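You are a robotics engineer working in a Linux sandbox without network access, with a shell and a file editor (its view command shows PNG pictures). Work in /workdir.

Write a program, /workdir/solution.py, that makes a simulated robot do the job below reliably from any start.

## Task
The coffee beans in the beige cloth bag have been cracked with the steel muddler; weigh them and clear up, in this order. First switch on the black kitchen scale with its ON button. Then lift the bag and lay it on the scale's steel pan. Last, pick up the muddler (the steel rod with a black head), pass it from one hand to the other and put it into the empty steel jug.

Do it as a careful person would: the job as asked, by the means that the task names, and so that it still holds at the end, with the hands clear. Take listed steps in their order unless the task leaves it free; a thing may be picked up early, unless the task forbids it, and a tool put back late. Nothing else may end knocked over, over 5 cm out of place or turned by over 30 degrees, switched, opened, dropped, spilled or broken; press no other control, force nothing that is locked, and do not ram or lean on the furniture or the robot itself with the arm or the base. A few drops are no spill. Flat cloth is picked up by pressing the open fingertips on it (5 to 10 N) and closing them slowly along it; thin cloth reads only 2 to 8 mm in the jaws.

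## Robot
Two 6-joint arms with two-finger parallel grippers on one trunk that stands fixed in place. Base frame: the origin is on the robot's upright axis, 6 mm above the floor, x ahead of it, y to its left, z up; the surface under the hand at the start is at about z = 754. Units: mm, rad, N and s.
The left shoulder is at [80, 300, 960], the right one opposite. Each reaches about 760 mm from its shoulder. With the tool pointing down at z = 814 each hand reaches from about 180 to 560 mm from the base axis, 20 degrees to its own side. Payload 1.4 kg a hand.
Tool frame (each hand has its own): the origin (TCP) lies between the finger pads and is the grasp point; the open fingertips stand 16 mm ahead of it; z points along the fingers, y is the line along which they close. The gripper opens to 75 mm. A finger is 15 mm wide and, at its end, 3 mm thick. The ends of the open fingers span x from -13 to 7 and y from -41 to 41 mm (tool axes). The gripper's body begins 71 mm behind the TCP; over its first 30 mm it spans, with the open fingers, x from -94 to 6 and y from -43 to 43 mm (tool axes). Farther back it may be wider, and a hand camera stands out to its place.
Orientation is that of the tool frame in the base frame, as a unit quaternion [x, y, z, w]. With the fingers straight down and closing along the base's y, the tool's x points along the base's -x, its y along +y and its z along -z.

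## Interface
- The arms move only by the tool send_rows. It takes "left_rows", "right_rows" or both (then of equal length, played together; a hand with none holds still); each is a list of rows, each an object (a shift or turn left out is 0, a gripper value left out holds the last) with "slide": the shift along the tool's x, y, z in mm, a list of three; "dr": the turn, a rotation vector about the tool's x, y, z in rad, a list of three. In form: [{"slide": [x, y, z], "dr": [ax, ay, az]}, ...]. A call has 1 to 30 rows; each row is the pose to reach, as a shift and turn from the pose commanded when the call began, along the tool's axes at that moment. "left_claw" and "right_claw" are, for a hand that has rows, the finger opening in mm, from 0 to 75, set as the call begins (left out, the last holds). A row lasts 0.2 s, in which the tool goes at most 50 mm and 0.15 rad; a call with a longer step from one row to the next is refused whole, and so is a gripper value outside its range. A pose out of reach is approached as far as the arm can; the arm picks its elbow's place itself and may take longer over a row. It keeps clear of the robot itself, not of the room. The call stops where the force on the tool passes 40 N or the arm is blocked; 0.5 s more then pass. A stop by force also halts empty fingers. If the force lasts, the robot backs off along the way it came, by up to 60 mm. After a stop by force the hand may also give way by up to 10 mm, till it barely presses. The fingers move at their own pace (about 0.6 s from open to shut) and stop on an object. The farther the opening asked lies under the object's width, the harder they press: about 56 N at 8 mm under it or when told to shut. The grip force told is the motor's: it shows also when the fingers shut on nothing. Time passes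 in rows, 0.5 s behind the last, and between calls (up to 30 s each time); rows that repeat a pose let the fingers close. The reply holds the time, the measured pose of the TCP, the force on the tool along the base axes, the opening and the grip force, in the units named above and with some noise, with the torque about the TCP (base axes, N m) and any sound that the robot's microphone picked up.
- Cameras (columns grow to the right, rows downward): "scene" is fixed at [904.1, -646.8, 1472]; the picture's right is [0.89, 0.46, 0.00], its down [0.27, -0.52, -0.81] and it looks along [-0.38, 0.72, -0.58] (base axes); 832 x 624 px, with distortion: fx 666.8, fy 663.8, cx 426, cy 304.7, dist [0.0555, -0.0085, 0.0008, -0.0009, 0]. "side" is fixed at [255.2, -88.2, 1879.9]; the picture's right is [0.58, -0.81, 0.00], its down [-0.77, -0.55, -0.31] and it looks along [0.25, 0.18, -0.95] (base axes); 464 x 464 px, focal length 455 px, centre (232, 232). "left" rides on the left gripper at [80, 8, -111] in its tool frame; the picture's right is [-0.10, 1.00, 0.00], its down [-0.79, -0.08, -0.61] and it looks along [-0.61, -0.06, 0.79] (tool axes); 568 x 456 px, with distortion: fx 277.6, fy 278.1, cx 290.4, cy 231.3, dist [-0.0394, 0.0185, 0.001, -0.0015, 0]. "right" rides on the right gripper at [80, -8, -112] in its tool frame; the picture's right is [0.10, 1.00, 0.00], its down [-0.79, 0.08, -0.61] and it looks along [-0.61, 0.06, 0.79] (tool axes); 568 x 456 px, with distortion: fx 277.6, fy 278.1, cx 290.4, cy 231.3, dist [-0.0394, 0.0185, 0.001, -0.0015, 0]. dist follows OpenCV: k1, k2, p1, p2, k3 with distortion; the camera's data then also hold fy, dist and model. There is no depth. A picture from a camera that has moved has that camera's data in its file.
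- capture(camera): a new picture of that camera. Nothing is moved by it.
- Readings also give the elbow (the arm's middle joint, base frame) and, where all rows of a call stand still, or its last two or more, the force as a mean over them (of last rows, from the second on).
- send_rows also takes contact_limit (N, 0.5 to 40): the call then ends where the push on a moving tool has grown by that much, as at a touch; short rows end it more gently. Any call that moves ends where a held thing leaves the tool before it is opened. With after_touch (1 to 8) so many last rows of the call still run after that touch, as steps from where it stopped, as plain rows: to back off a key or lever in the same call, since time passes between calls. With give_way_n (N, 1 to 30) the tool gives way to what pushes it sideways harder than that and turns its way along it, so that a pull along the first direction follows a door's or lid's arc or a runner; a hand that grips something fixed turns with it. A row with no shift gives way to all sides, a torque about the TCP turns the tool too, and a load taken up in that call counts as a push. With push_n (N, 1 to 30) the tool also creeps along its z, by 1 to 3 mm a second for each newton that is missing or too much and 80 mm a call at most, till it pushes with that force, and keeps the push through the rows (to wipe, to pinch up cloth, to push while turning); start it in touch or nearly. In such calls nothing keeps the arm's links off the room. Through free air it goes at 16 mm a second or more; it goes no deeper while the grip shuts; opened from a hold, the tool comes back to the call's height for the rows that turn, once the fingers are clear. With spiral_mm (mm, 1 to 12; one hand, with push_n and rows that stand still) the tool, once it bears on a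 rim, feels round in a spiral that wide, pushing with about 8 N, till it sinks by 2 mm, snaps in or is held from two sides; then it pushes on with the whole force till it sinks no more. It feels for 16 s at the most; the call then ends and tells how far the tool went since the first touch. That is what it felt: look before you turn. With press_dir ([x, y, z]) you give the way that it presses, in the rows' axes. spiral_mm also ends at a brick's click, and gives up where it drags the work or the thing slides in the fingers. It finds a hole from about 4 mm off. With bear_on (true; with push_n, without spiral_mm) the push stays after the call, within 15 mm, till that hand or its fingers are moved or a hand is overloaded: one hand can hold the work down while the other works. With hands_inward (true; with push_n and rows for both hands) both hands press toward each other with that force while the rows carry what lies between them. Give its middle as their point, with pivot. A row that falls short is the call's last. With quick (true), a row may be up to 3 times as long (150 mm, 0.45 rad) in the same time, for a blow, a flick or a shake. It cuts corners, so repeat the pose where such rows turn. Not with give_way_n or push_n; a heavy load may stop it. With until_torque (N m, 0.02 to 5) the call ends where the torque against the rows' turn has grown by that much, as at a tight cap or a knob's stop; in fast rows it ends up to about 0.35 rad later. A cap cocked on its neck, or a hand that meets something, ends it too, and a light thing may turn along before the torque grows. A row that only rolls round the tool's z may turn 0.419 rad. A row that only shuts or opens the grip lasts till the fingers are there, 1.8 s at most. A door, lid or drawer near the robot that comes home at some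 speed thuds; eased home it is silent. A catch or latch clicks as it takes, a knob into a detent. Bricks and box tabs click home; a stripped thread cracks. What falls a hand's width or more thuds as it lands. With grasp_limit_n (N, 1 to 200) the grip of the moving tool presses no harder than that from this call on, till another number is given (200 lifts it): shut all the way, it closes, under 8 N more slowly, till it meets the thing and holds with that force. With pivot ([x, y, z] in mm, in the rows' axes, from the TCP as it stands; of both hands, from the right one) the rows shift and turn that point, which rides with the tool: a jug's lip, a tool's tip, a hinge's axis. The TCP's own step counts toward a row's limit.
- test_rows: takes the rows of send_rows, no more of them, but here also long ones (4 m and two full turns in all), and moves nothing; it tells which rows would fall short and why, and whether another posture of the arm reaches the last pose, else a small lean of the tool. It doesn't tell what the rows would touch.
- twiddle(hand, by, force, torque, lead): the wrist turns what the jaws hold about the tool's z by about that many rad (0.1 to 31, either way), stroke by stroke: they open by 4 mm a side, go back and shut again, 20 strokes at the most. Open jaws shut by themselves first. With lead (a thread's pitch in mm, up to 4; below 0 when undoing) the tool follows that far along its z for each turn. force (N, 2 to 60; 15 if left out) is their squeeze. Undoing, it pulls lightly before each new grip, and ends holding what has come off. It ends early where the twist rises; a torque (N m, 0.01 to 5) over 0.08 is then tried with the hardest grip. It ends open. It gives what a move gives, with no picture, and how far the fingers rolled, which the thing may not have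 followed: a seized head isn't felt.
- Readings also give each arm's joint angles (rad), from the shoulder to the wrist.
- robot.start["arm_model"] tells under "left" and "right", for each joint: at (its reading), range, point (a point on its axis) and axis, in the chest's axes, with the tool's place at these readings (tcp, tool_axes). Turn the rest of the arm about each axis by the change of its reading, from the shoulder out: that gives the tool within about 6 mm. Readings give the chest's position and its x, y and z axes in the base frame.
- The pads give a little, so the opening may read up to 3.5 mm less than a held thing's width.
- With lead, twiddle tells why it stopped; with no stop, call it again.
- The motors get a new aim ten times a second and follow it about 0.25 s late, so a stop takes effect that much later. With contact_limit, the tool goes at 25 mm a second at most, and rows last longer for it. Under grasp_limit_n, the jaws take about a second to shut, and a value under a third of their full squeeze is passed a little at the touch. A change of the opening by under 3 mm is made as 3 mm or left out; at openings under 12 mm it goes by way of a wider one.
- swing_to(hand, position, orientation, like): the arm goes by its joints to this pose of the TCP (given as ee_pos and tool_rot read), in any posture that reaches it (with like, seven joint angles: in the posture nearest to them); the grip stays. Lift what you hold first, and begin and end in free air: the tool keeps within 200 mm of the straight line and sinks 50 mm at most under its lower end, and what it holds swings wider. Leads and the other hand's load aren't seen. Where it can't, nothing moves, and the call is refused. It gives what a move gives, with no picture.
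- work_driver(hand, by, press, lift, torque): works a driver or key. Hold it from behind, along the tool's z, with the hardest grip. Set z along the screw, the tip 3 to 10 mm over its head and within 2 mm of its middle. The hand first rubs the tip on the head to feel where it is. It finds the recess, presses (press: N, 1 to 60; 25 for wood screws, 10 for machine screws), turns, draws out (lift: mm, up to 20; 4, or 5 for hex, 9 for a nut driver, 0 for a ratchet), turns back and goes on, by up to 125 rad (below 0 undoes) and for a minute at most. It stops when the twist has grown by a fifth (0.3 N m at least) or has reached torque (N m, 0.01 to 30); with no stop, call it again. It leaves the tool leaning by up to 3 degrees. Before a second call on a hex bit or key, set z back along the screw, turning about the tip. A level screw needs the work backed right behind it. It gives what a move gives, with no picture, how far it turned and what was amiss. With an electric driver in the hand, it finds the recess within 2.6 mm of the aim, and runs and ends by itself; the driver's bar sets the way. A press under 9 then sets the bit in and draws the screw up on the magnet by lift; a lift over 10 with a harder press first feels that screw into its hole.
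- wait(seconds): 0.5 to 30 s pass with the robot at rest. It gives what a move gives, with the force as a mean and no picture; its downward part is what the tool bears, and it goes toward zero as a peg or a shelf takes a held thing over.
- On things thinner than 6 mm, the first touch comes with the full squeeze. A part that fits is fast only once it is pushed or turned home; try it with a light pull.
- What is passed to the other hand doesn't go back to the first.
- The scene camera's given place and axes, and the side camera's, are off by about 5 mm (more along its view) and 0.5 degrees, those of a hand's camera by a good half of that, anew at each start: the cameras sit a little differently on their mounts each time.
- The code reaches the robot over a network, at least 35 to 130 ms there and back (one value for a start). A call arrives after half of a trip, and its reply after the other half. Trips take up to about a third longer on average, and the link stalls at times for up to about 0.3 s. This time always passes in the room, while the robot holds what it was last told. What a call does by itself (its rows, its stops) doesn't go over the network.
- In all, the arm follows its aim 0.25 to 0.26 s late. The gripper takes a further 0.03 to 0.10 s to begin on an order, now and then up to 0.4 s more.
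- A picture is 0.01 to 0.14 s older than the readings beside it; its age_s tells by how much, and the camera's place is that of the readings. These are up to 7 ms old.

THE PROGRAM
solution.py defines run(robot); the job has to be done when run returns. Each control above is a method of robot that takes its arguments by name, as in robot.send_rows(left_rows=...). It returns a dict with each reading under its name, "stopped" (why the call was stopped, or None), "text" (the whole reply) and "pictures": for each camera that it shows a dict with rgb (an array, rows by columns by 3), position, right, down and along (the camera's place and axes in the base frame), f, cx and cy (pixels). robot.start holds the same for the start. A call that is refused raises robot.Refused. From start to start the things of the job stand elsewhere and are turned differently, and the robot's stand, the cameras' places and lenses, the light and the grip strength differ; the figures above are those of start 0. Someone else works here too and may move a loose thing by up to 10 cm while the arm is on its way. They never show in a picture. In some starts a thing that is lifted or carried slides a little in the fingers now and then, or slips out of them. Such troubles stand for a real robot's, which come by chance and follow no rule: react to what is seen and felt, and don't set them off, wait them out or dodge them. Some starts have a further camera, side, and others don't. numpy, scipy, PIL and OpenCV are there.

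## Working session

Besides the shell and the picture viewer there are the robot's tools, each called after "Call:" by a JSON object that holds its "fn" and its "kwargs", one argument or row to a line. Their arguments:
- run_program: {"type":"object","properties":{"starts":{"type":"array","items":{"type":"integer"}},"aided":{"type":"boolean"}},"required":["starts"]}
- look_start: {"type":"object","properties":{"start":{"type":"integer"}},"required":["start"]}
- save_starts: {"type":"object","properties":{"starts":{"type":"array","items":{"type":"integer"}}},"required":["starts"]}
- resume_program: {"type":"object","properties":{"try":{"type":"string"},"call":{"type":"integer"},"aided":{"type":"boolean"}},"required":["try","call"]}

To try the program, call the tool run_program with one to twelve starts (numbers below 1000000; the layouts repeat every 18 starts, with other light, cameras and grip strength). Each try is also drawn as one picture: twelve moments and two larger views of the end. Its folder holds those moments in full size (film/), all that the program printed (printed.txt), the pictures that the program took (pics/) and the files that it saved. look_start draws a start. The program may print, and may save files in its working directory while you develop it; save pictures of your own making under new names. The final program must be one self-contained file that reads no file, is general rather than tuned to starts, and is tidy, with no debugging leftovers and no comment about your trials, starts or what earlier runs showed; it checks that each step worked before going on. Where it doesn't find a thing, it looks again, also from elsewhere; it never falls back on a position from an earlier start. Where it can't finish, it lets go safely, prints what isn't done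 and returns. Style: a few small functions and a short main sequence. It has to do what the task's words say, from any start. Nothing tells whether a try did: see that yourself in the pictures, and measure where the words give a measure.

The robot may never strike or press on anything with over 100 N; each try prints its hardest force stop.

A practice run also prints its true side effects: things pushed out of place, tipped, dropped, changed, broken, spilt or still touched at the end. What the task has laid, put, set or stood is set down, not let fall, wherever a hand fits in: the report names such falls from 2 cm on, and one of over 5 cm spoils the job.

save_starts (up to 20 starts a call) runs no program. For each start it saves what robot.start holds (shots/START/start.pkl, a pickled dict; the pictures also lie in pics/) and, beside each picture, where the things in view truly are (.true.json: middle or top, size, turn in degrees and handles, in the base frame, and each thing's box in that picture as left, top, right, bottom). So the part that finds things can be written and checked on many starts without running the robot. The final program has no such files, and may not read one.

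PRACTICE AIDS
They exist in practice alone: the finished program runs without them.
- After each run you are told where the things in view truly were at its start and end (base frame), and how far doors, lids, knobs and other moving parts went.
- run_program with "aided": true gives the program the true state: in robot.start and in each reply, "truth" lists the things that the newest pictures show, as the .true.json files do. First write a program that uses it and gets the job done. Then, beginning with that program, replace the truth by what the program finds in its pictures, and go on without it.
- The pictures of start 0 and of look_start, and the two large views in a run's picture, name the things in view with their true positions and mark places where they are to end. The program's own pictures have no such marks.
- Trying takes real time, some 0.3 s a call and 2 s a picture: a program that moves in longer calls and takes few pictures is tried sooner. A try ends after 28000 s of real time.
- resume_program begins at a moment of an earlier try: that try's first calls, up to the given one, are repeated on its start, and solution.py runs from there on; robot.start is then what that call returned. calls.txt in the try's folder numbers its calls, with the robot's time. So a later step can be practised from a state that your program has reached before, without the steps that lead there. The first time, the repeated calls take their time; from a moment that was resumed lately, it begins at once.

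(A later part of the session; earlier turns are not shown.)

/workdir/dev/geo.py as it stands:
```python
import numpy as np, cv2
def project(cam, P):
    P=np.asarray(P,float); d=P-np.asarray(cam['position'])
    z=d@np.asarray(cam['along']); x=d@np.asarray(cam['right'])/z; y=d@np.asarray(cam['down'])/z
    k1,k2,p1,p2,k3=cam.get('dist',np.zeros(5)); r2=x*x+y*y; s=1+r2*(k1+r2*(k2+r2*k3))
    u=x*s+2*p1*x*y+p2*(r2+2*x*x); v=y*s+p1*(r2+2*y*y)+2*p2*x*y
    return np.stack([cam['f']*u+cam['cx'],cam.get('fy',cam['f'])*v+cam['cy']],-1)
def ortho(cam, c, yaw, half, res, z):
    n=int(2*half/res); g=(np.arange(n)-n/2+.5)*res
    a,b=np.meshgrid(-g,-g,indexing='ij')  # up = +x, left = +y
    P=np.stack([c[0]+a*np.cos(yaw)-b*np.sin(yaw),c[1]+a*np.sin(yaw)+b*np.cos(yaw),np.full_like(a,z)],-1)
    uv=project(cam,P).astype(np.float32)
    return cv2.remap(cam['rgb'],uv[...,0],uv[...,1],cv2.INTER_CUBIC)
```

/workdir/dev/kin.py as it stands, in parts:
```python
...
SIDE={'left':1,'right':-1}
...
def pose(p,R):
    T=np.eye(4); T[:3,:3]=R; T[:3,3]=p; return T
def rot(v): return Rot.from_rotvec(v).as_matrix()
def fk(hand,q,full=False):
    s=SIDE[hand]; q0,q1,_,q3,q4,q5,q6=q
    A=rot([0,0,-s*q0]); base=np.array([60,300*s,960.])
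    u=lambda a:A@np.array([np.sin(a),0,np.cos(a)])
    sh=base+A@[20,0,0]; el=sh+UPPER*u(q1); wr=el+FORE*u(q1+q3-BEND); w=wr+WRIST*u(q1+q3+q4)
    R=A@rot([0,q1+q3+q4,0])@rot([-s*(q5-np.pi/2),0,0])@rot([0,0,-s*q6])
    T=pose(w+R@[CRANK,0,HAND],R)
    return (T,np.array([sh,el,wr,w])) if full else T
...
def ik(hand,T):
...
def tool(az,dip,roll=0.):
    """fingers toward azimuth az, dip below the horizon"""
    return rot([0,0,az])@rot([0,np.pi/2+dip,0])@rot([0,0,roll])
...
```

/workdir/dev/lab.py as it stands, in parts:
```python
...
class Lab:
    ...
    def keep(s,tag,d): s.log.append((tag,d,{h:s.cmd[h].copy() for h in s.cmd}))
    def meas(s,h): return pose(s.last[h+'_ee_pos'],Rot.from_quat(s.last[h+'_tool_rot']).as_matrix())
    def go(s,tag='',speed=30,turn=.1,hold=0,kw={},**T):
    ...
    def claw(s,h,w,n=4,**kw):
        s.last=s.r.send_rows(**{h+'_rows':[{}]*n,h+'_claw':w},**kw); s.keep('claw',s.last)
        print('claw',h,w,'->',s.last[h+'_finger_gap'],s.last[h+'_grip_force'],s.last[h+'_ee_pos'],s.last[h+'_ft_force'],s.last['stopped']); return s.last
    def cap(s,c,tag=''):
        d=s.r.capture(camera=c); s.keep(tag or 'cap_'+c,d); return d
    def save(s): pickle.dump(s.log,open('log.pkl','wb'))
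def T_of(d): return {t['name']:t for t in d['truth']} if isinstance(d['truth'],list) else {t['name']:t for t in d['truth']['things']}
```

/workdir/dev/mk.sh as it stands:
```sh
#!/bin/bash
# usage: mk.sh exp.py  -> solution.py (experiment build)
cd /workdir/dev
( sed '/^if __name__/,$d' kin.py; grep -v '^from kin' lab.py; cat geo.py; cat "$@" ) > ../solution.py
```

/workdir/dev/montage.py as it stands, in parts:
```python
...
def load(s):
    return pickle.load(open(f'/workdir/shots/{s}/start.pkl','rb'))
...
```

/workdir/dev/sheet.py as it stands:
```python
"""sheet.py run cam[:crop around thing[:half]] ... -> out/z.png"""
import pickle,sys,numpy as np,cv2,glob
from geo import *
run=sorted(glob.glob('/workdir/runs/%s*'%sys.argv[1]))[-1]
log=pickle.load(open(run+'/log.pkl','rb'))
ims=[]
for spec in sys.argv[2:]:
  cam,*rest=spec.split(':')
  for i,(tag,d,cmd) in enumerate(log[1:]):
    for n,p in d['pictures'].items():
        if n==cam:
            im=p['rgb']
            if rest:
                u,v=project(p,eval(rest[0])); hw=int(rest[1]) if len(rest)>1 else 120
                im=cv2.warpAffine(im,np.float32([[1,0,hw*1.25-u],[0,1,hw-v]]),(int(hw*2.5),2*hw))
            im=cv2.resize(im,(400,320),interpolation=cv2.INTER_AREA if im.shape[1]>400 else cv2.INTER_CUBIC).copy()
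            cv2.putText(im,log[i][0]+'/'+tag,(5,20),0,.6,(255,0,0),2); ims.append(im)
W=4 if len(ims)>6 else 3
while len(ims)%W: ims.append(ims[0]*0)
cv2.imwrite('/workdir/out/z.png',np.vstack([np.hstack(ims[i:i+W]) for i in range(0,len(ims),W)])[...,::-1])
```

View /workdir/out/z.png

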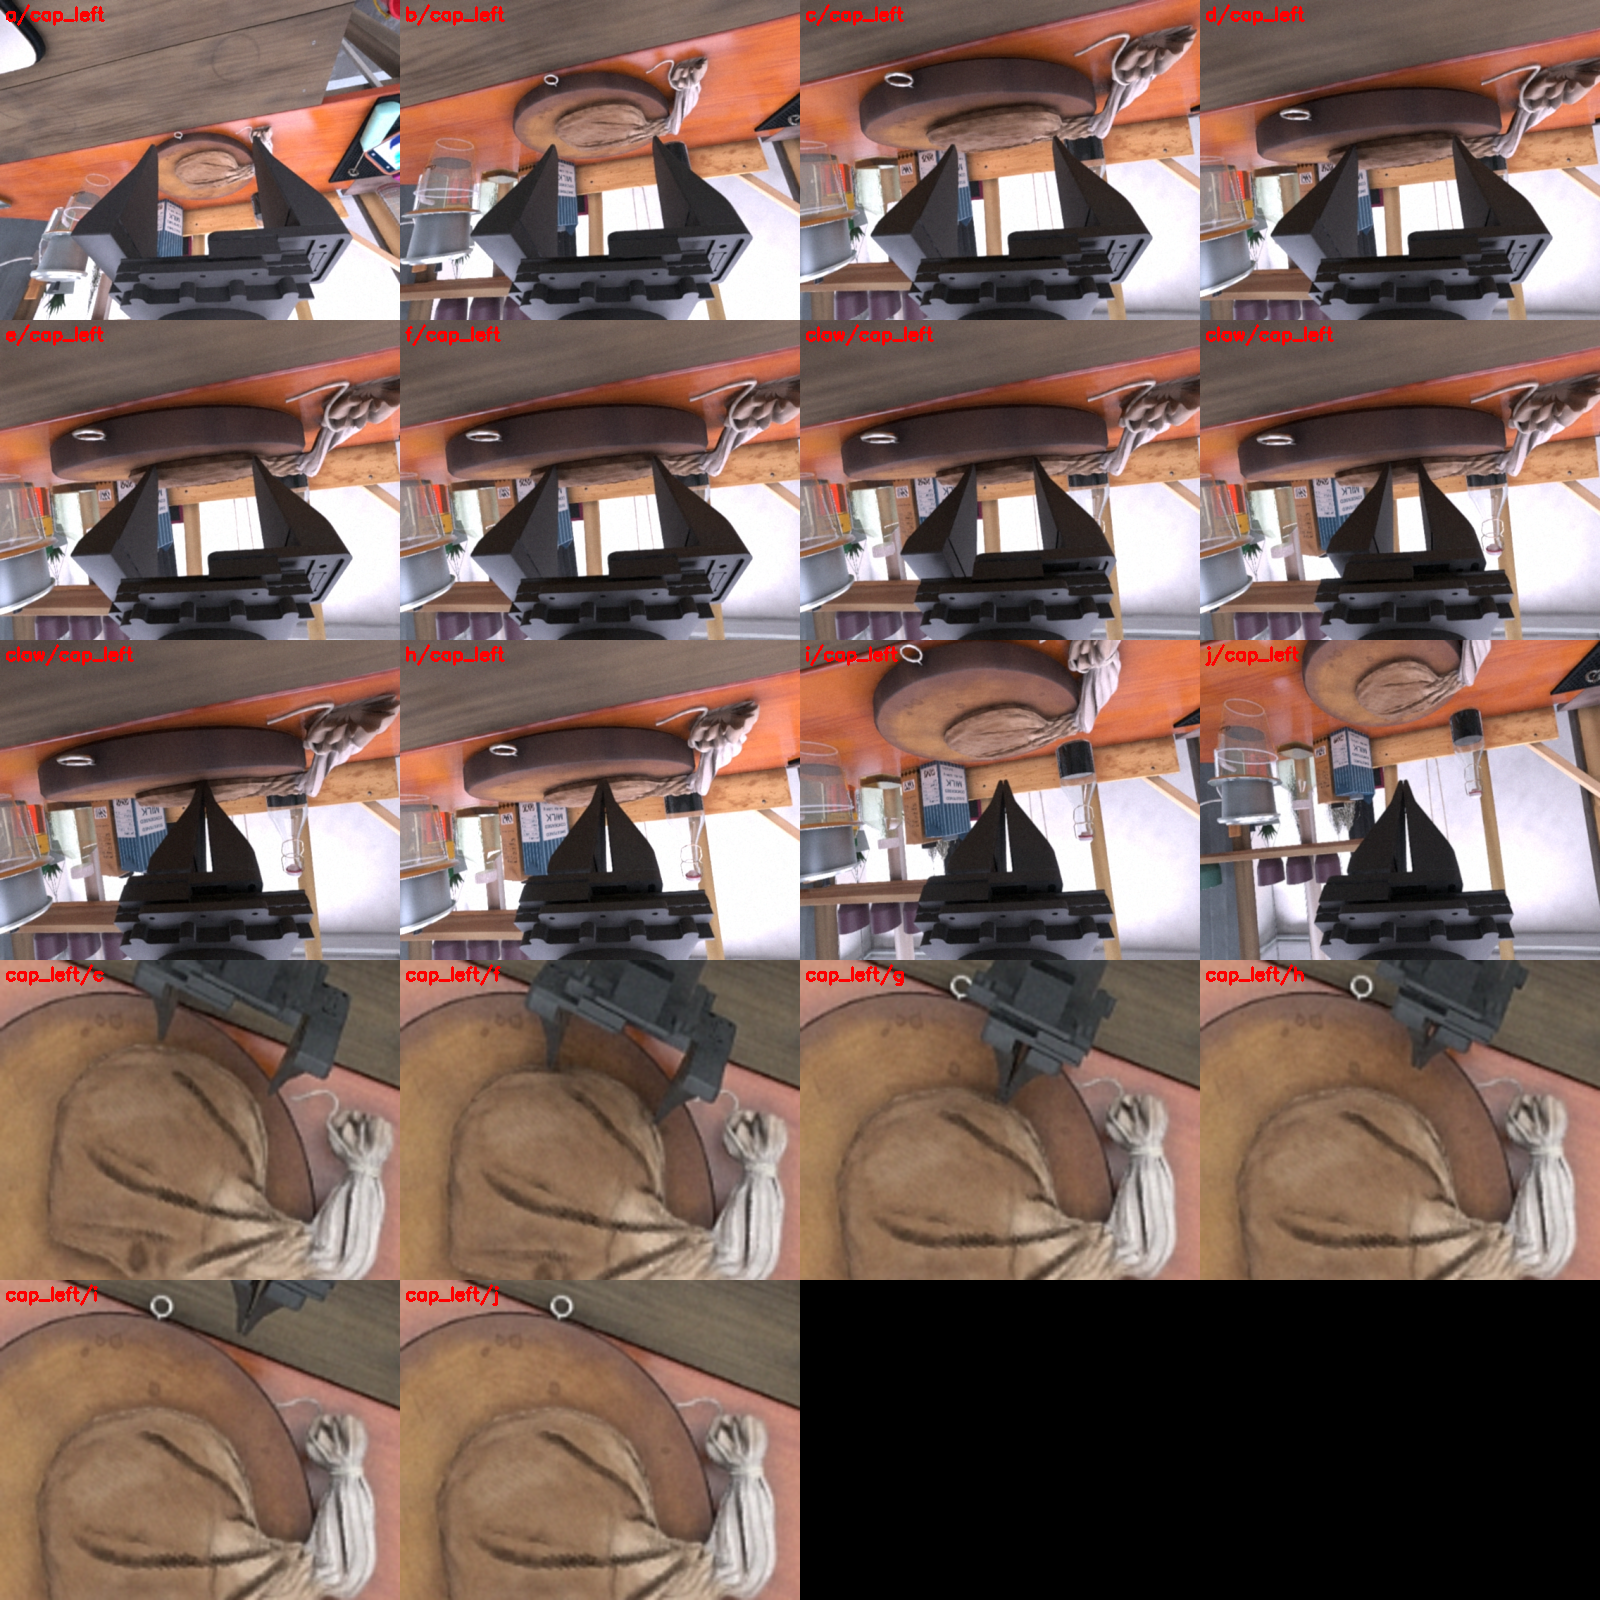

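```bash
cd /workdir/dev; cat > ov2.py <<'E'
import pickle,sys,numpy as np,cv2,glob
from geo import *; from kin import *
log=pickle.load(open(glob.glob('/workdir/runs/004*')[0]+'/log.pkl','rb'))
t=np.linspace(0,2*np.pi,60); c=np.array([825+10,123-1])
ims=[]
for tag,d,cmd in log[1:]:
    for n,p in d['pictures'].items():
        if n in('left','right'):
            im=p['rgb'].copy(); print(p['position'],p['along'])
            for z in(762,787):
                cv2.polylines(im,[project(p,np.c_[c[0]+132*np.cos(t),c[1]+132*np.sin(t),z+0*t]).round().astype(np.int32)],True,(0,255,0),1)
            ims.append(im)
ims=[ims[i] for i in(0,1,2,3,5,11)]
m=np.vstack([np.hstack(ims[i:i+3]) for i in range(0,len(ims),3)])
cv2.imwrite('../out/z.png',m[...,::-1])
E
python3 ov2.py
```

```text
[ 459.4  228.6 1039.6] [ 0.8273 -0.2234 -0.5155]
[537.  208.3 936.6] [ 0.9477 -0.2512 -0.197 ]
[609.3 193.5 846.3] [ 0.9642 -0.2601  0.0526]
[616.6 191.6 822.8] [ 0.9628 -0.2634  0.0606]
[622.  190.5 818.5] [ 0.9602 -0.2654  0.0866]
[625.7 189.6 814.6] [ 0.9581 -0.2659  0.1073]
[627.9 189.2 812.1] [ 0.9574 -0.2632  0.1186]
[628.3 189.9 811.7] [ 0.9582 -0.2594  0.121 ]
[628.7 189.6 811.5] [ 0.9582 -0.2598  0.12  ]
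[603.9 195.8 831.9] [ 0.9653 -0.2589  0.0353]
[582.7 200.7 911.4] [ 0.9656 -0.2578  0.0327]
[ 518.1  214.6 1004.9] [ 0.9657 -0.2564  0.041 ]
```

View /workdir/out/z.png

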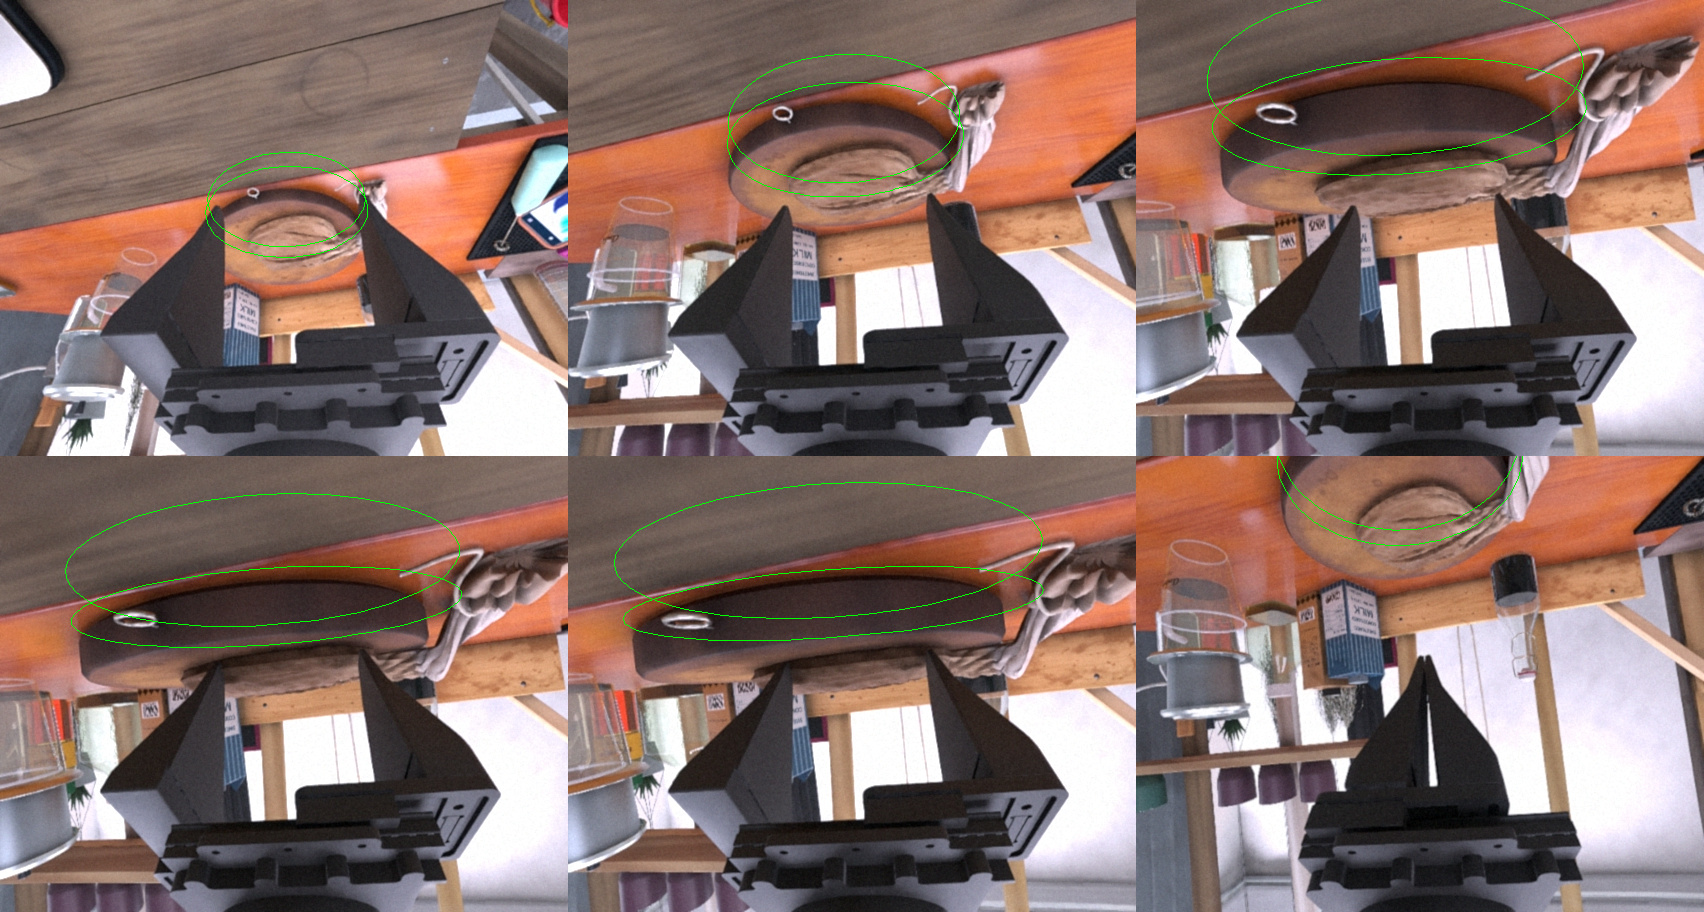

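```bash
cd /workdir/dev; cat > e3.py <<'E'
def bag(L,tag):
    d=L.cap('scene',tag); t=T_of(d)
    for n in('cloth bag',):
        if n in t: print('   ',n,{k:v for k,v in t[n].items() if k in('centre','corners','top_z','foot_top_z','size')})
def run(robot):
    L=Lab(robot); T=T_of(robot.start); a=np.radians(T['scale pan']['yaw']+90)
    table=T['kitchen scale']['foot_top_z'][0]
    tail=abs(a)<.3
    c=np.array(T['cloth bag']['centre'])+rot([0,0,a])@([-38,90,0] if tail else [0,-25,0])
    h='left'; base=np.array([60,300,0.]); az=np.arctan2(*(c-base)[1::-1]); u=np.array([np.cos(az),np.sin(az),0])
    def at(r,z,dip):
        T=pose(base+u*r+[0,0,table+z],tool(az,np.radians(dip))); print('   ik',*ik(h,T)); return T
    r=np.linalg.norm((c-base)[:2]); print('centre r',r)
    dip=45 if tail else 55
    L.go('up',left=pose([397,303,970],tool(0,np.pi/2)))
    L.go('a',left=at(480,200,65))
    L.claw(h,52 if tail else 75)
    L.go('b',left=at(r,110,dip)); L.cap('left')
    L.go('d',left=at(r,10 if tail else 50,dip),speed=10); L.cap('left')
    if not tail: L.go('e',left=at(r,0,dip),speed=10); L.cap('left');bag(L,'e')
    L.claw(h,40); L.claw(h,20); L.claw(h,0,6); L.cap('left');bag(L,'g')
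    L.go('h',left=at(r-10,100,dip),speed=10); L.cap('left');bag(L,'h')
    L.go('i',left=at(r-40,200,dip),speed=10); L.cap('left');bag(L,'i')
    L.go('j',left=at(r-100,300,dip),speed=10); L.cap('left');bag(L,'j')
    L.save()
E
./mk.sh e3.py
```

```text
(no output)
```

Call:
{"fn": "run_program", "kwargs": {
  "starts": [3,8],
  "aided": true
}}

```text
start 3: the program ran to its end; ended at 24 s after 21 calls; force stops 0; side effects: bean bag is still touched; picture: runs/005_start3/film.png
truly, at the start (base frame, mm): power button middle [281.0, 32.0, 777.0], slid to -0.0 (shut 0.0, open 1.0); cloth bag middle [741.0, 264.0, 791.0]; scale pan top [391.0, -10.0, 785.0], turned -87.0 degrees; steel muddler middle [499.0, -245.0, 773.0], turned -87.0 degrees; steel milk jug middle [393.0, 161.0, 816.0], turned 139.0 degrees; tare button middle [286.0, -64.0, 777.0], slid to -0.0 (shut 0.0, open 1.0); drawstring middle [663.0, 328.0, 768.0]; kitchen scale middle [361.0, -12.0, 773.0], turned -87.0 degrees; grey plastic tub middle [617.0, -511.0, 821.0], turned -87.0 degrees; long steel spoon middle [722.0, -491.0, 829.0], turned -87.0 degrees; blue-handled spoon middle [740.0, -453.0, 848.0], turned 93.0 degrees; dish rack middle [662.0, -573.0, 833.0], turned -87.0 degrees; milk frother middle [685.0, 573.0, 783.0], turned -64.0 degrees; round wooden board middle [762.0, 213.0, 773.0], turned -87.0 degrees; steel drain tray middle [664.0, -587.0, 769.0], turned -87.0 degrees; frother button middle [701.0, 575.0, 796.0], slid to -0.0 (shut 0.0, open 1.0)
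truly, at the end (base frame, mm): power button middle [281.0, 32.0, 777.0], slid to -0.0 (shut 0.0, open 1.0); cloth bag middle [603.0, 294.0, 962.0]; scale pan top [391.0, -10.0, 785.0], turned -87.0 degrees; steel muddler middle [499.0, -245.0, 773.0], turned -87.0 degrees; steel milk jug middle [393.0, 161.0, 816.0], turned 139.0 degrees; drawstring middle [564.0, 326.0, 985.0]; tare button middle [286.0, -64.0, 777.0], slid to -0.0 (shut 0.0, open 1.0); kitchen scale middle [361.0, -12.0, 773.0], turned -87.0 degrees; grey plastic tub middle [617.0, -511.0, 821.0], turned -87.0 degrees; round wooden board middle [763.0, 212.0, 773.0], turned -87.0 degrees; milk frother middle [685.0, 573.0, 783.0], turned -64.0 degrees; frother button middle [701.0, 575.0, 796.0], slid to -0.0 (shut 0.0, open 1.0); swing stopper middle [953.0, 381.0, 970.0], turned to 0.0 degrees (shut 0.0, open 110.0); wire clasp middle [940.0, 381.0, 915.0], turned to -0.0 degrees (shut 0.0, open 100.0); long steel spoon middle [722.0, -491.0, 829.0], turned -87.0 degrees; blue-handled spoon middle [740.0, -453.0, 848.0], turned 93.0 degrees
truly, parts that move: power button slides from 0 (shut) to 1 (open) mm: -0 at the start, -0 to -0 on the way, -0 at the end; tare button slides from 0 (shut) to 1 (open) mm: -0 at the start, -0 to -0 on the way, -0 at the end; frother button slides from 0 (shut) to 1 (open) mm: -0 at the start, -0 to -0 on the way, -0 at the end; wire clasp turns from 0 (shut) to 100 (open) degrees: -0 at the start, -0 to -0 on the way, -0 at the end; swing stopper turns from 0 (shut) to 110 (open) degrees: 0 at the start, 0 to 0 on the way, 0 at the end; whisk turns from 0 (shut) to 360 (open) degrees: 0.1 at the start, 0.1 to 0.1 on the way, 0.1 at the end
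centre r 640.4472344183033
up left t 1.2 pos [396.3 303.1 964. ] err [-0.7  0.1 -6. ] [0.34 0.8  0.  ] F [-4.4, 0.1, -2.5] gap 75.1 0.0 None []
   ik [-0.08  0.59  0.    1.15  0.96  1.57 -0.  ] 52.90628856666541
a left t 2.8 pos [535.5 336.7 963.8] err [-2.92 -2.19  2.8 ] [ 0.27  0.05 -0.6 ] F [-10.7, -0.4, -3.1] gap 75.1 0.1 None []
claw left 52 -> 52.2 0.1 [536.4, 337.4, 964.0] [-3.1, -1.3, -0.2] None
   ik [-0.08  1.06  0.    0.83  0.47  1.57 -0.  ] 22.054896227646964
b left t 6.4 pos [698.4 350.1 877.4] err [ 0.06 -1.79  6.4 ] [-0.04 -0.44 -0.33] F [-16.9, -1.0, -1.4] gap 52.2 0.0 None []
   ik [-0.08  1.19  0.    0.98  0.19  1.57 -0.  ] 34.724920254849394
d left t 9.2 pos [716.4 352.4 810.4] err [18.06  0.51 39.4 ] [ 0.21 -5.3  -0.43] F [-10.3, -0.1, 5.2] gap 52.2 0.0 None []
claw left 40 -> 40.0 0.0 [718.2, 351.3, 810.9] [-7.0, 0.0, 4.6] None
claw left 20 -> 20.4 0.5 [717.3, 351.1, 809.2] [-5.7, -0.5, 4.6] None
claw left 0 -> 0.4 51.1 [717.0, 350.8, 806.7] [-1.1, 0.0, 3.2] None
    cloth bag {'centre': [737.0, 269.0, 791.0], 'corners': [[811.0, 202.0, 792.0], [754.0, 377.0, 767.0], [655.0, 348.0, 779.0], [710.0, 172.0, 792.0]], 'top_z': 808.0}
   ik [-0.08  1.    0.    0.97  0.38  1.57  0.  ] 34.0000360138269
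h left t 17.4 pos [684.1 348.7 842. ] err [ -4.27  -2.38 -19.  ] [-0.47  1.76 -0.1 ] F [7.0, 0.3, -2.4] gap 0.4 51.3 None []
    cloth bag {'centre': [706.0, 269.0, 805.0], 'corners': [[783.0, 208.0, 792.0], [713.0, 377.0, 798.0], [620.0, 343.0, 823.0], [685.0, 172.0, 791.0]], 'top_z': 838.0}
   ik [-0.08  0.8   0.    0.94  0.62  1.57  0.  ] 30.922705559645863
i left t 20.4 pos [655.  346.3 938.8] err [ -3.47  -2.35 -22.2 ] [-0.57  2.63 -0.25] F [1.1, -0.9, -3.5] gap 0.4 51.2 None []
    cloth bag {'centre': [660.0, 292.0, 861.0], 'corners': [[723.0, 243.0, 805.0], [676.0, 379.0, 896.0], [590.0, 344.0, 921.0], [614.0, 237.0, 799.0]], 'top_z': 934.0}
   ik [-0.08  0.57  0.    0.92  0.86  1.57 -0.  ] 29.90183164284963
j left t 23.6 pos [ 597.6  341.8 1042.1] err [ -1.07  -1.99 -18.9 ] [-0.35  2.64 -0.16] F [-6.6, -0.4, -6.1] gap 0.4 50.9 None []
    cloth bag {'centre': [604.0, 294.0, 962.0], 'corners': [[676.0, 277.0, 954.0], [619.0, 376.0, 1001.0], [533.0, 340.0, 1025.0], [558.0, 247.0, 894.0]], 'top_z': 1039.0}

start 8: the program ran to its end; ended at 28 s after 24 calls; force stops 0; side effects: bean bag is still touched; picture: runs/005_start8/film.png
truly, at the start (base frame, mm): power button middle [188.0, 334.0, 782.0], slid to -0.0 (shut 0.0, open 1.0); cloth bag middle [408.0, 799.0, 795.0]; scale pan top [301.0, 368.0, 789.0], turned -49.0 degrees; steel muddler middle [530.0, 250.0, 777.0], turned -49.0 degrees; steel milk jug middle [78.0, 577.0, 820.0], turned -143.0 degrees; kitchen scale middle [278.0, 349.0, 777.0], turned -49.0 degrees; tare button middle [251.0, 261.0, 782.0], slid to -0.0 (shut 0.0, open 1.0); tall glass middle [681.0, -282.0, 840.0], turned -49.0 degrees; clear plastic cup middle [627.0, 559.0, 814.0], turned -29.0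 degrees; filter plate middle [747.0, 540.0, 887.0], turned -49.0 degrees; measuring jug middle [729.0, 533.0, 824.0], turned -159.0 degrees; coffee drip filter middle [747.0, 540.0, 930.0], turned -49.0 degrees; filter lid middle [747.0, 540.0, 987.0], turned -49.0 degrees; grey plastic tub middle [786.0, 112.0, 826.0], turned -49.0 degrees
truly, at the end (base frame, mm): cloth bag middle [344.0, 695.0, 1070.0]; scale pan top [301.0, 368.0, 789.0], turned -49.0 degrees; steel muddler middle [530.0, 250.0, 777.0], turned -49.0 degrees; steel milk jug middle [78.0, 577.0, 820.0], turned -143.0 degrees; drawstring middle [269.0, 682.0, 1017.0]; tall glass middle [681.0, -282.0, 840.0], turned -49.0 degrees; round wooden board middle [457.0, 772.0, 777.0], turned -49.0 degrees; swing stopper middle [504.0, 1023.0, 975.0], turned to 0.0 degrees (shut 0.0, open 110.0); carton cap middle [702.0, 781.0, 944.0], turned -29.0 degrees; clear plastic cup middle [627.0, 559.0, 814.0], turned -29.0 degrees; carton cap middle [759.0, 741.0, 959.0], turned -31.0 degrees; condensed milk carton middle [703.0, 783.0, 866.0], turned -29.0 degrees; filter lid middle [747.0, 540.0, 987.0], turned -49.0 degrees; swing-top bottle middle [504.0, 1023.0, 867.0], turned -49.0 degrees
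truly, parts that move: power button slides from 0 (shut) to 1 (open) mm: -0 at the start, -0 to -0 on the way, -0 at the end; tare button slides from 0 (shut) to 1 (open) mm: -0 at the start, -0 to -0 on the way, -0 at the end; swing stopper turns from 0 (shut) to 110 (open) degrees: 0 at the start, 0 to 0 on the way, 0 at the end; wire clasp turns from 0 (shut) to 100 (open) degrees: -0 at the start, -0 to -0 on the way, -0 at the end; whisk turns from 0 (shut) to 360 (open) degrees: 0.1 at the start, 0.1 to 0.1 on the way, 0.1 at the end
gap 75.1 0.1 None []
claw left 75 -> 75.1 0.0 [348.8, 679.0, 966.0] [-3.3, -3.4, -1.3] None
   ik [-0.92  1.05  0.    0.75  0.74  1.57  0.  ] 16.461707185607224
b left t 7.6 pos [421.1 779.  878.1] err [-3.3  -1.13  3.1 ] [-0.26  0.51 -0.29] F [-8.4, -12.2, -1.8] gap 75.1 0.0 None []
   ik [-0.92  1.08  0.    0.92  0.53  1.57  0.  ] 29.463871736839565
d left t 9.7 pos [424.9 783.7 825.8] err [ 0.5   3.57 10.8 ] [ 0.78 -0.35 -0.1 ] F [0.6, 1.8, 2.5] gap 75.1 0.0 None []
   ik [-0.92  1.15  0.    0.98  0.4   1.57  0.  ] 34.82449373706885
e left t 11.4 pos [437.2 801.5 818.5] err [12.8  21.37 53.5 ] [ 5.56 -4.21 -0.16] F [-1.0, -1.5, 9.3] gap 74.9 0.0 None []
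    cloth bag {'centre': [421.0, 818.0, 796.0], 'corners': [[522.0, 784.0, 795.0], [369.0, 914.0, 779.0], [292.0, 856.0, 771.0], [441.0, 719.0, 798.0]], 'top_z': 815.0}
claw left 40 -> 38.5 5.9 [444.7, 809.5, 824.9] [2.4, 2.4, 1.8] stopped in row 2 (left hand): the held thing left the tool; the commanded pose is now the measured one
claw left 20 -> 19.4 14.7 [445.5, 812.8, 830.2] [-0.5, 0.4, 1.0] stopped in row 2 (left hand): the held thing left the tool; the commanded pose is now the measured one
claw left 0 -> 0.4 59.0 [445.7, 815.1, 832.4] [1.2, 1.1, 0.2] None
    cloth bag {'centre': [437.0, 817.0, 813.0], 'corners': [[525.0, 833.0, 828.0], [371.0, 882.0, 805.0], [324.0, 790.0, 802.0], [472.0, 743.0, 830.0]], 'top_z': 841.0}
   ik [-0.92  0.98  0.    0.91  0.64  1.57  0.  ] 28.769788127368486
h left t 21.9 pos [425.1 784.7 903.2] err [ 6.74 12.53 38.2 ] [ 6.39 -4.4   0.11] F [0.5, -0.2, -4.2] gap 0.2 59.7 None []
    cloth bag {'centre': [416.0, 787.0, 880.0], 'corners': [[504.0, 804.0, 896.0], [352.0, 853.0, 866.0], [309.0, 760.0, 848.0], [451.0, 714.0, 905.0]], 'top_z': 913.0}
   ik [-0.92  0.82  0.    0.81  0.91  1.57  0.  ] 20.59461375088955
i left t 24.9 pos [399.9 747.8 998.4] err [-0.32 -0.47 33.4 ] [ 6.3  -4.45  0.08] F [1.3, -0.7, -5.4] gap 0.2 59.2 None []
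    cloth bag {'centre': [390.0, 752.0, 976.0], 'corners': [[478.0, 769.0, 992.0], [326.0, 818.0, 961.0], [283.0, 726.0, 944.0], [425.0, 679.0, 1000.0]], 'top_z': 1009.0}
   ik [-0.92  0.63  0.    0.72  1.19  1.57 -0.  ] 14.484725631277286
j left t 28.1 pos [ 355.   688.2 1090.1] err [ -8.95 -12.28  25.1 ] [ 6.46 -4.69  0.37] F [1.9, -0.2, -3.9] gap 0.2 58.8 None []
    cloth bag {'centre': [344.0, 695.0, 1070.0], 'corners': [[432.0, 712.0, 1086.0], [280.0, 761.0, 1055.0], [237.0, 668.0, 1037.0], [379.0, 621.0, 1094.0]], 'top_z': 1103.0}
```

```bash
cd /workdir/dev; python3 sheet.py 005_start3 left "scene:[690,300,850]:90"; cp ../out/z.png ../out/z1.png; python3 sheet.py 005_start8 left "scene:[410,780,850]:130"; cp ../out/z.png ../out/z2.png
```

```text
(no output)
```

View /workdir/out/z1.png

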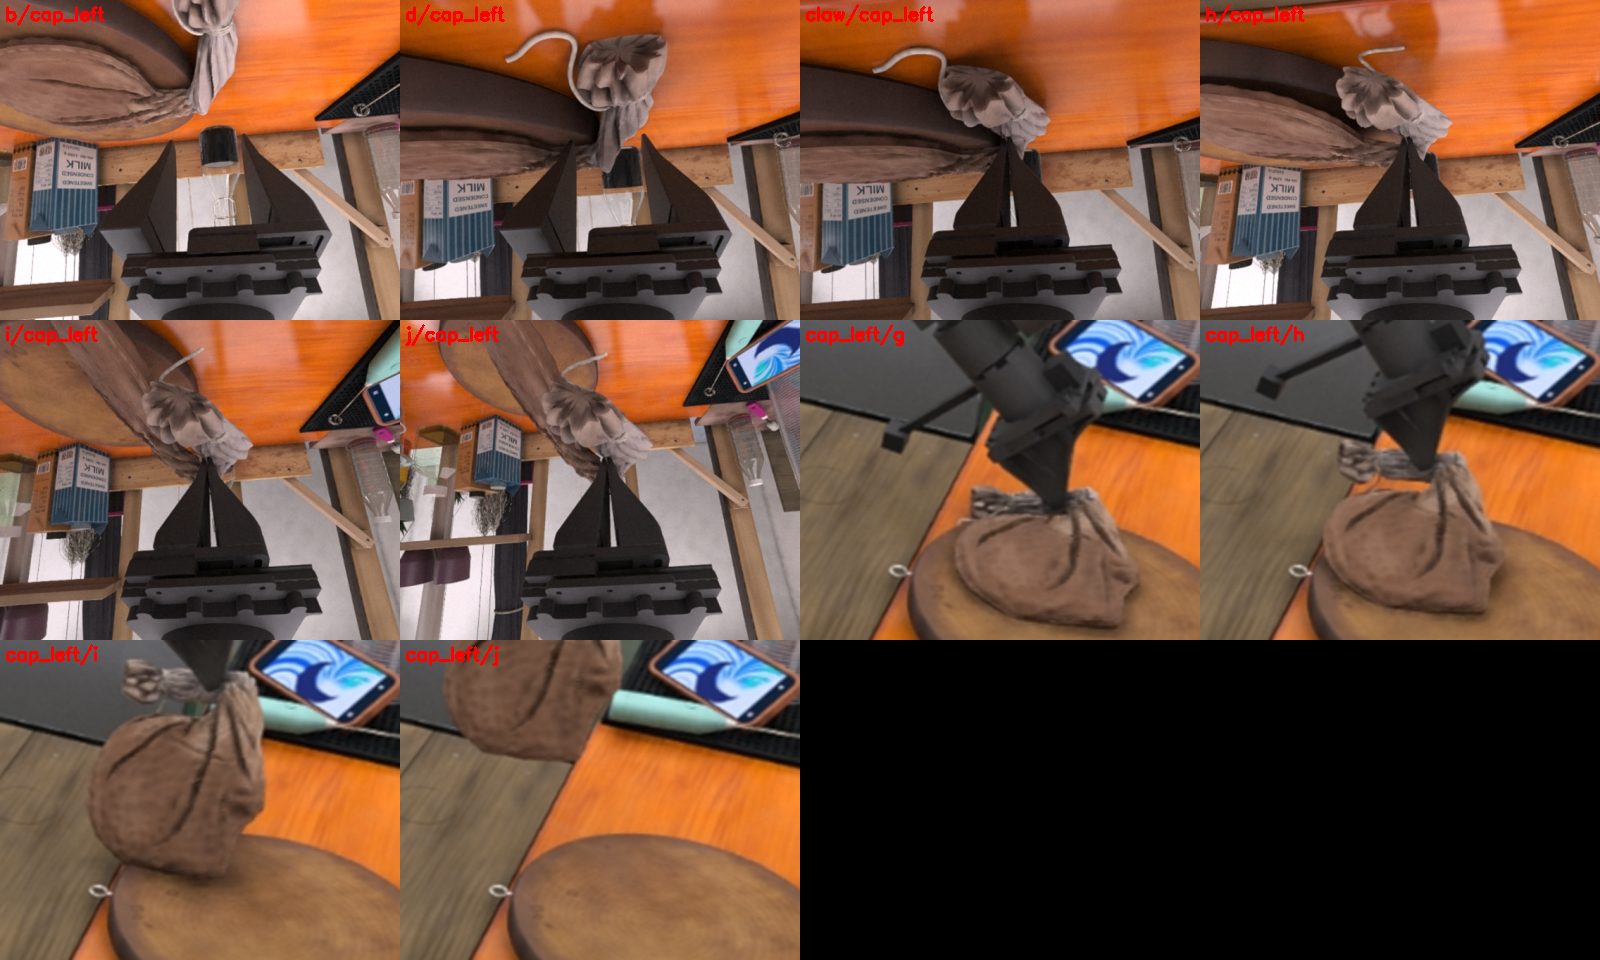

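View /workdir/out/z2.png

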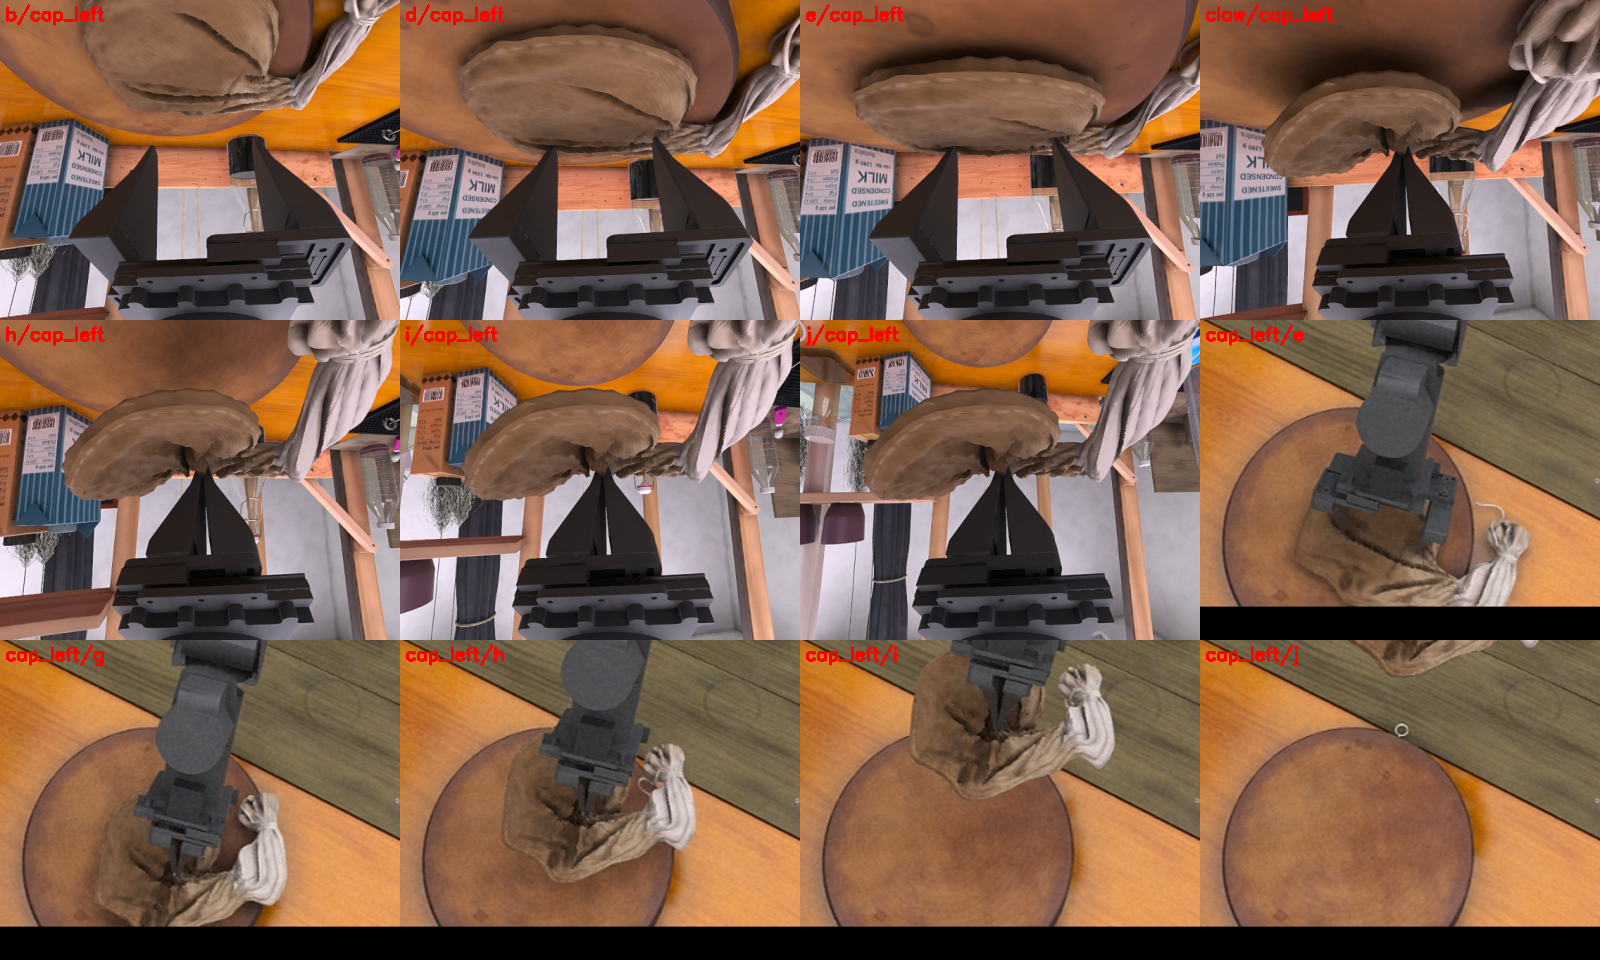

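```bash
cd /workdir/dev; cat > stiff.py <<'E'
import pickle,glob,numpy as np
from kin import *
np.set_printoptions(precision=3,suppress=True,linewidth=160)
J6=[0,1,3,4,5,6]
def jac(h,q):
    T=fk(h,q); J=[]
    for i in J6:
        d=np.array(q,float); d[i]+=1e-5; U=fk(h,d)
        J.append(np.r_[(U[:3,3]-T[:3,3])/1000,Rot.from_matrix(U[:3,:3]@T[:3,:3].T).as_rotvec()]/1e-5)
    return np.array(J).T
for r,n in(('003',9),('004',99),('005_start3',99),('005_start8',6)):
    log=pickle.load(open(glob.glob('/workdir/runs/%s*'%r)[0]+'/log.pkl','rb'))
    X=[];Y=[]
    for tag,d,cmd in [l for l in log if 'left_ee_pos' in l[1]][:n]:
        q=np.array(d['left_joint angles']); qc,_=ik('left',cmd['left'])
        tau=jac('left',q).T@np.r_[d['left_ft_force'],d['left_torque']]
        X.append((q-qc)[J6]);Y.append(tau)
        if r=='005_start8':print(tag,X[-1],Y[-1], fk('left',q)[:3,3]-d['left_ee_pos'])
    X=np.array(X);Y=np.array(Y)
    print(r,'K',np.array([np.polyfit(X[1:,i],Y[1:,i],1) for i in range(6)]).T,'corr',np.array([np.corrcoef(X[:,i],Y[:,i])[0,1] for i in range(6)]),'sd',X.std(0))
E
python3 stiff.py
```

```text
003 K [[-29.513  15.842  64.741 -49.93   15.399   3.761]
 [  0.102  -0.152   0.178   0.056  -0.034  -0.042]] corr [-0.398  0.231  0.46  -0.374  0.645  0.091] sd [0.003 0.01  0.01  0.008 0.005 0.004]
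004 K [[ 48.555  27.777   8.186 -21.321   9.729  -1.502]
 [ -0.023  -0.332  -0.668  -0.623  -0.025   0.007]] corr [ 0.361  0.741  0.213 -0.384  0.299 -0.121] sd [0.004 0.028 0.03  0.018 0.004 0.002]
005_start3 K [[75.35  50.783 63.048 33.664 -2.364  3.194]
 [-0.149  0.668  1.224  1.356 -0.014  0.007]] corr [ 0.29   0.814  0.517  0.399 -0.074  0.387] sd [0.001 0.027 0.013 0.017 0.004 0.004]
start [-0.001  0.    -0.     0.    -0.001  0.001] [-0.102  0.038  0.133  0.106  0.07  -0.013] [-0.012  0.062 -0.09 ]
up [ 0.001  0.011  0.005 -0.004  0.002  0.003] [ 0.261  0.809  1.229  0.564 -0.101  0.035] [ 0.801 -0.157 -0.076]
a [ 0.006 -0.013  0.012  0.005  0.005 -0.01 ] [-0.093  1.071  2.476  2.046  0.068  0.009] [0.531 0.118 0.584]
claw [ 0.004 -0.01   0.009  0.005  0.003 -0.009] [-0.229  0.558  1.41   1.186  0.115 -0.076] [-0.024  0.194  0.35 ]
b [-0.003 -0.006 -0.005  0.019 -0.002 -0.009] [ 0.399  2.237  3.805  3.459 -0.053 -0.026] [-0.036  0.281  0.114]
d [-0.003 -0.008 -0.024  0.019 -0.002 -0.007] [-0.356 -1.662 -1.309 -0.615  0.129 -0.06 ] [-0.19   0.274  0.217]
005_start8 K [[-18.878  11.421  75.901  23.206   3.735   5.275]
 [  0.008   0.662   1.549   1.119   0.026   0.01 ]] corr [-0.212  0.026  0.567  0.259  0.053  0.558] sd [0.003 0.008 0.012 0.009 0.003 0.005]
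```

```bash
cd /workdir/dev; cat >> lab.py <<'E'
HANDPTS=np.array([[0,40,16],[0,-40,16],[-94,50,-71],[-94,-50,-71],[6,50,-71],[6,-50,-71],[95,0,-111],[80,0,-95],[-110,0,-180],[0,0,-180.]])
def qgo(L,tag='',speed=35,turn=.12,kw={},**Q):
    Q0={h:ik(h,L.cmd[h])[0] for h in Q}; n=1
    for h in Q:
        Ts=[fk(h,Q0[h]+(Q[h]-Q0[h])*s) for s in np.linspace(0,1,21)]
        for a,b in zip(Ts,Ts[1:]):
            D=np.linalg.inv(a)@b; n=max(n,int(np.ceil(20*max(np.linalg.norm(D[:3,3])/speed,np.linalg.norm(Rot.from_matrix(D[:3,:3]).as_rotvec())/turn))))
    path={h:[fk(h,Q0[h]+(Q[h]-Q0[h])*k/n) for k in range(1,n+1)] for h in Q}
    for i in range(0,n,30):
        a={}
        for h in Q:
            Ds=[np.linalg.inv(L.cmd[h])@t for t in path[h][i:i+30]]
            a[h+'_rows']=[{'slide':D[:3,3].tolist(),'dr':Rot.from_matrix(D[:3,:3]).as_rotvec().tolist()} for D in Ds]
            L.cmd[h]=path[h][i:i+30][-1]
        L.last=L.r.send_rows(**a,**kw)
        if L.last['stopped']:
            for h in Q: L.cmd[h]=L.meas(h)
            break
    L.keep(tag,L.last)
    for h in Q: print(tag,h,'dq',(np.array(L.last[h+'_joint angles'])-Q[h])*1000,'pos',L.last[h+'_ee_pos'],L.last['stopped'] or '',L.last['text'].split('clock')[0][:150] if not L.last['stopped'] else '')
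def park(h): return np.array([-.5,-.3,0,2.,1.2,np.pi/2,0])
E
cat > e4.py <<'E'
def run(robot):
    L=Lab(robot); T=T_of(robot.start); a=np.radians(T['scale pan']['yaw']+90)
    table=T['kitchen scale']['foot_top_z'][0]; S=pose(T['scale pan']['top'],rot([0,0,a]))
    key=np.array([[-108,58,-5,1],[-108,-58,-5,1],[-60,70,0,1],[-60,-70,0,1],[0,0,0,1]])@S.T
    rng=np.random.default_rng(int(S[0,3]))
    up={h:ik(h,pose([380,300*SIDE[h],980],tool(0,1.45)))[0] for h in SIDE}
    qgo(L,'up',**up); qgo(L,'park',left=park('left'),right=park('right')); L.cap('scene'); L.cap('side')
    for h in SIDE:
        p=robot.start['pictures'][h]; M=np.linalg.inv(pose(robot.start[h+'_ee_pos'],Rot.from_quat(robot.start[h+'_tool_rot']).as_matrix()))@pose(p['position'],np.c_[p['right'],p['down'],p['along']])
        def free(q):
            X=fk(h,q); P=HANDPTS@X[:3,:3].T+X[:3,3]
            return P[:,2].min()>table+140 and P[:,0].min()>150 and (SIDE[h]*P[:,1]).min()>-200+0*1 or (P[:,2].min()>table+140 and P[:,0].min()>380)
        cur=park(h); k=0
        for it in range(60000):
            q=rng.uniform([-1.5,-.4,0,.5,-1.2,.5,-1.9],[1.5,1.4,0,2.6,1.45,2.6,1.9]); X=fk(h,q); C=X@M
            if X[2,2]>-.45: continue
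            d=np.linalg.norm(C[:3,3]-S[:3,3])
            if d>380: continue
            c=dict(p,position=C[:3,3],right=C[:3,0],down=C[:3,1],along=C[:3,2])
            if ((key[:,:3]-C[:3,3])@C[:3,2]).min()<50: continue
            uv=project(c,key[:,:3])
            if uv[:,0].min()<10 or uv[:,0].max()>558 or uv[:,1].min()<10 or uv[:2,1].max()>200 or uv[:,1].max()>270: continue
            if not all(free(cur+(q-cur)*s) for s in np.linspace(0.1,1,10)): continue
            qgo(L,'v%d'%k,**{h:q}); L.cap(h); cur=q; k+=1
            if k==14: break
        qgo(L,'park',**{h:park(h)})
    L.save()
E
./mk.sh e4.py
```

```text
(no output)
```

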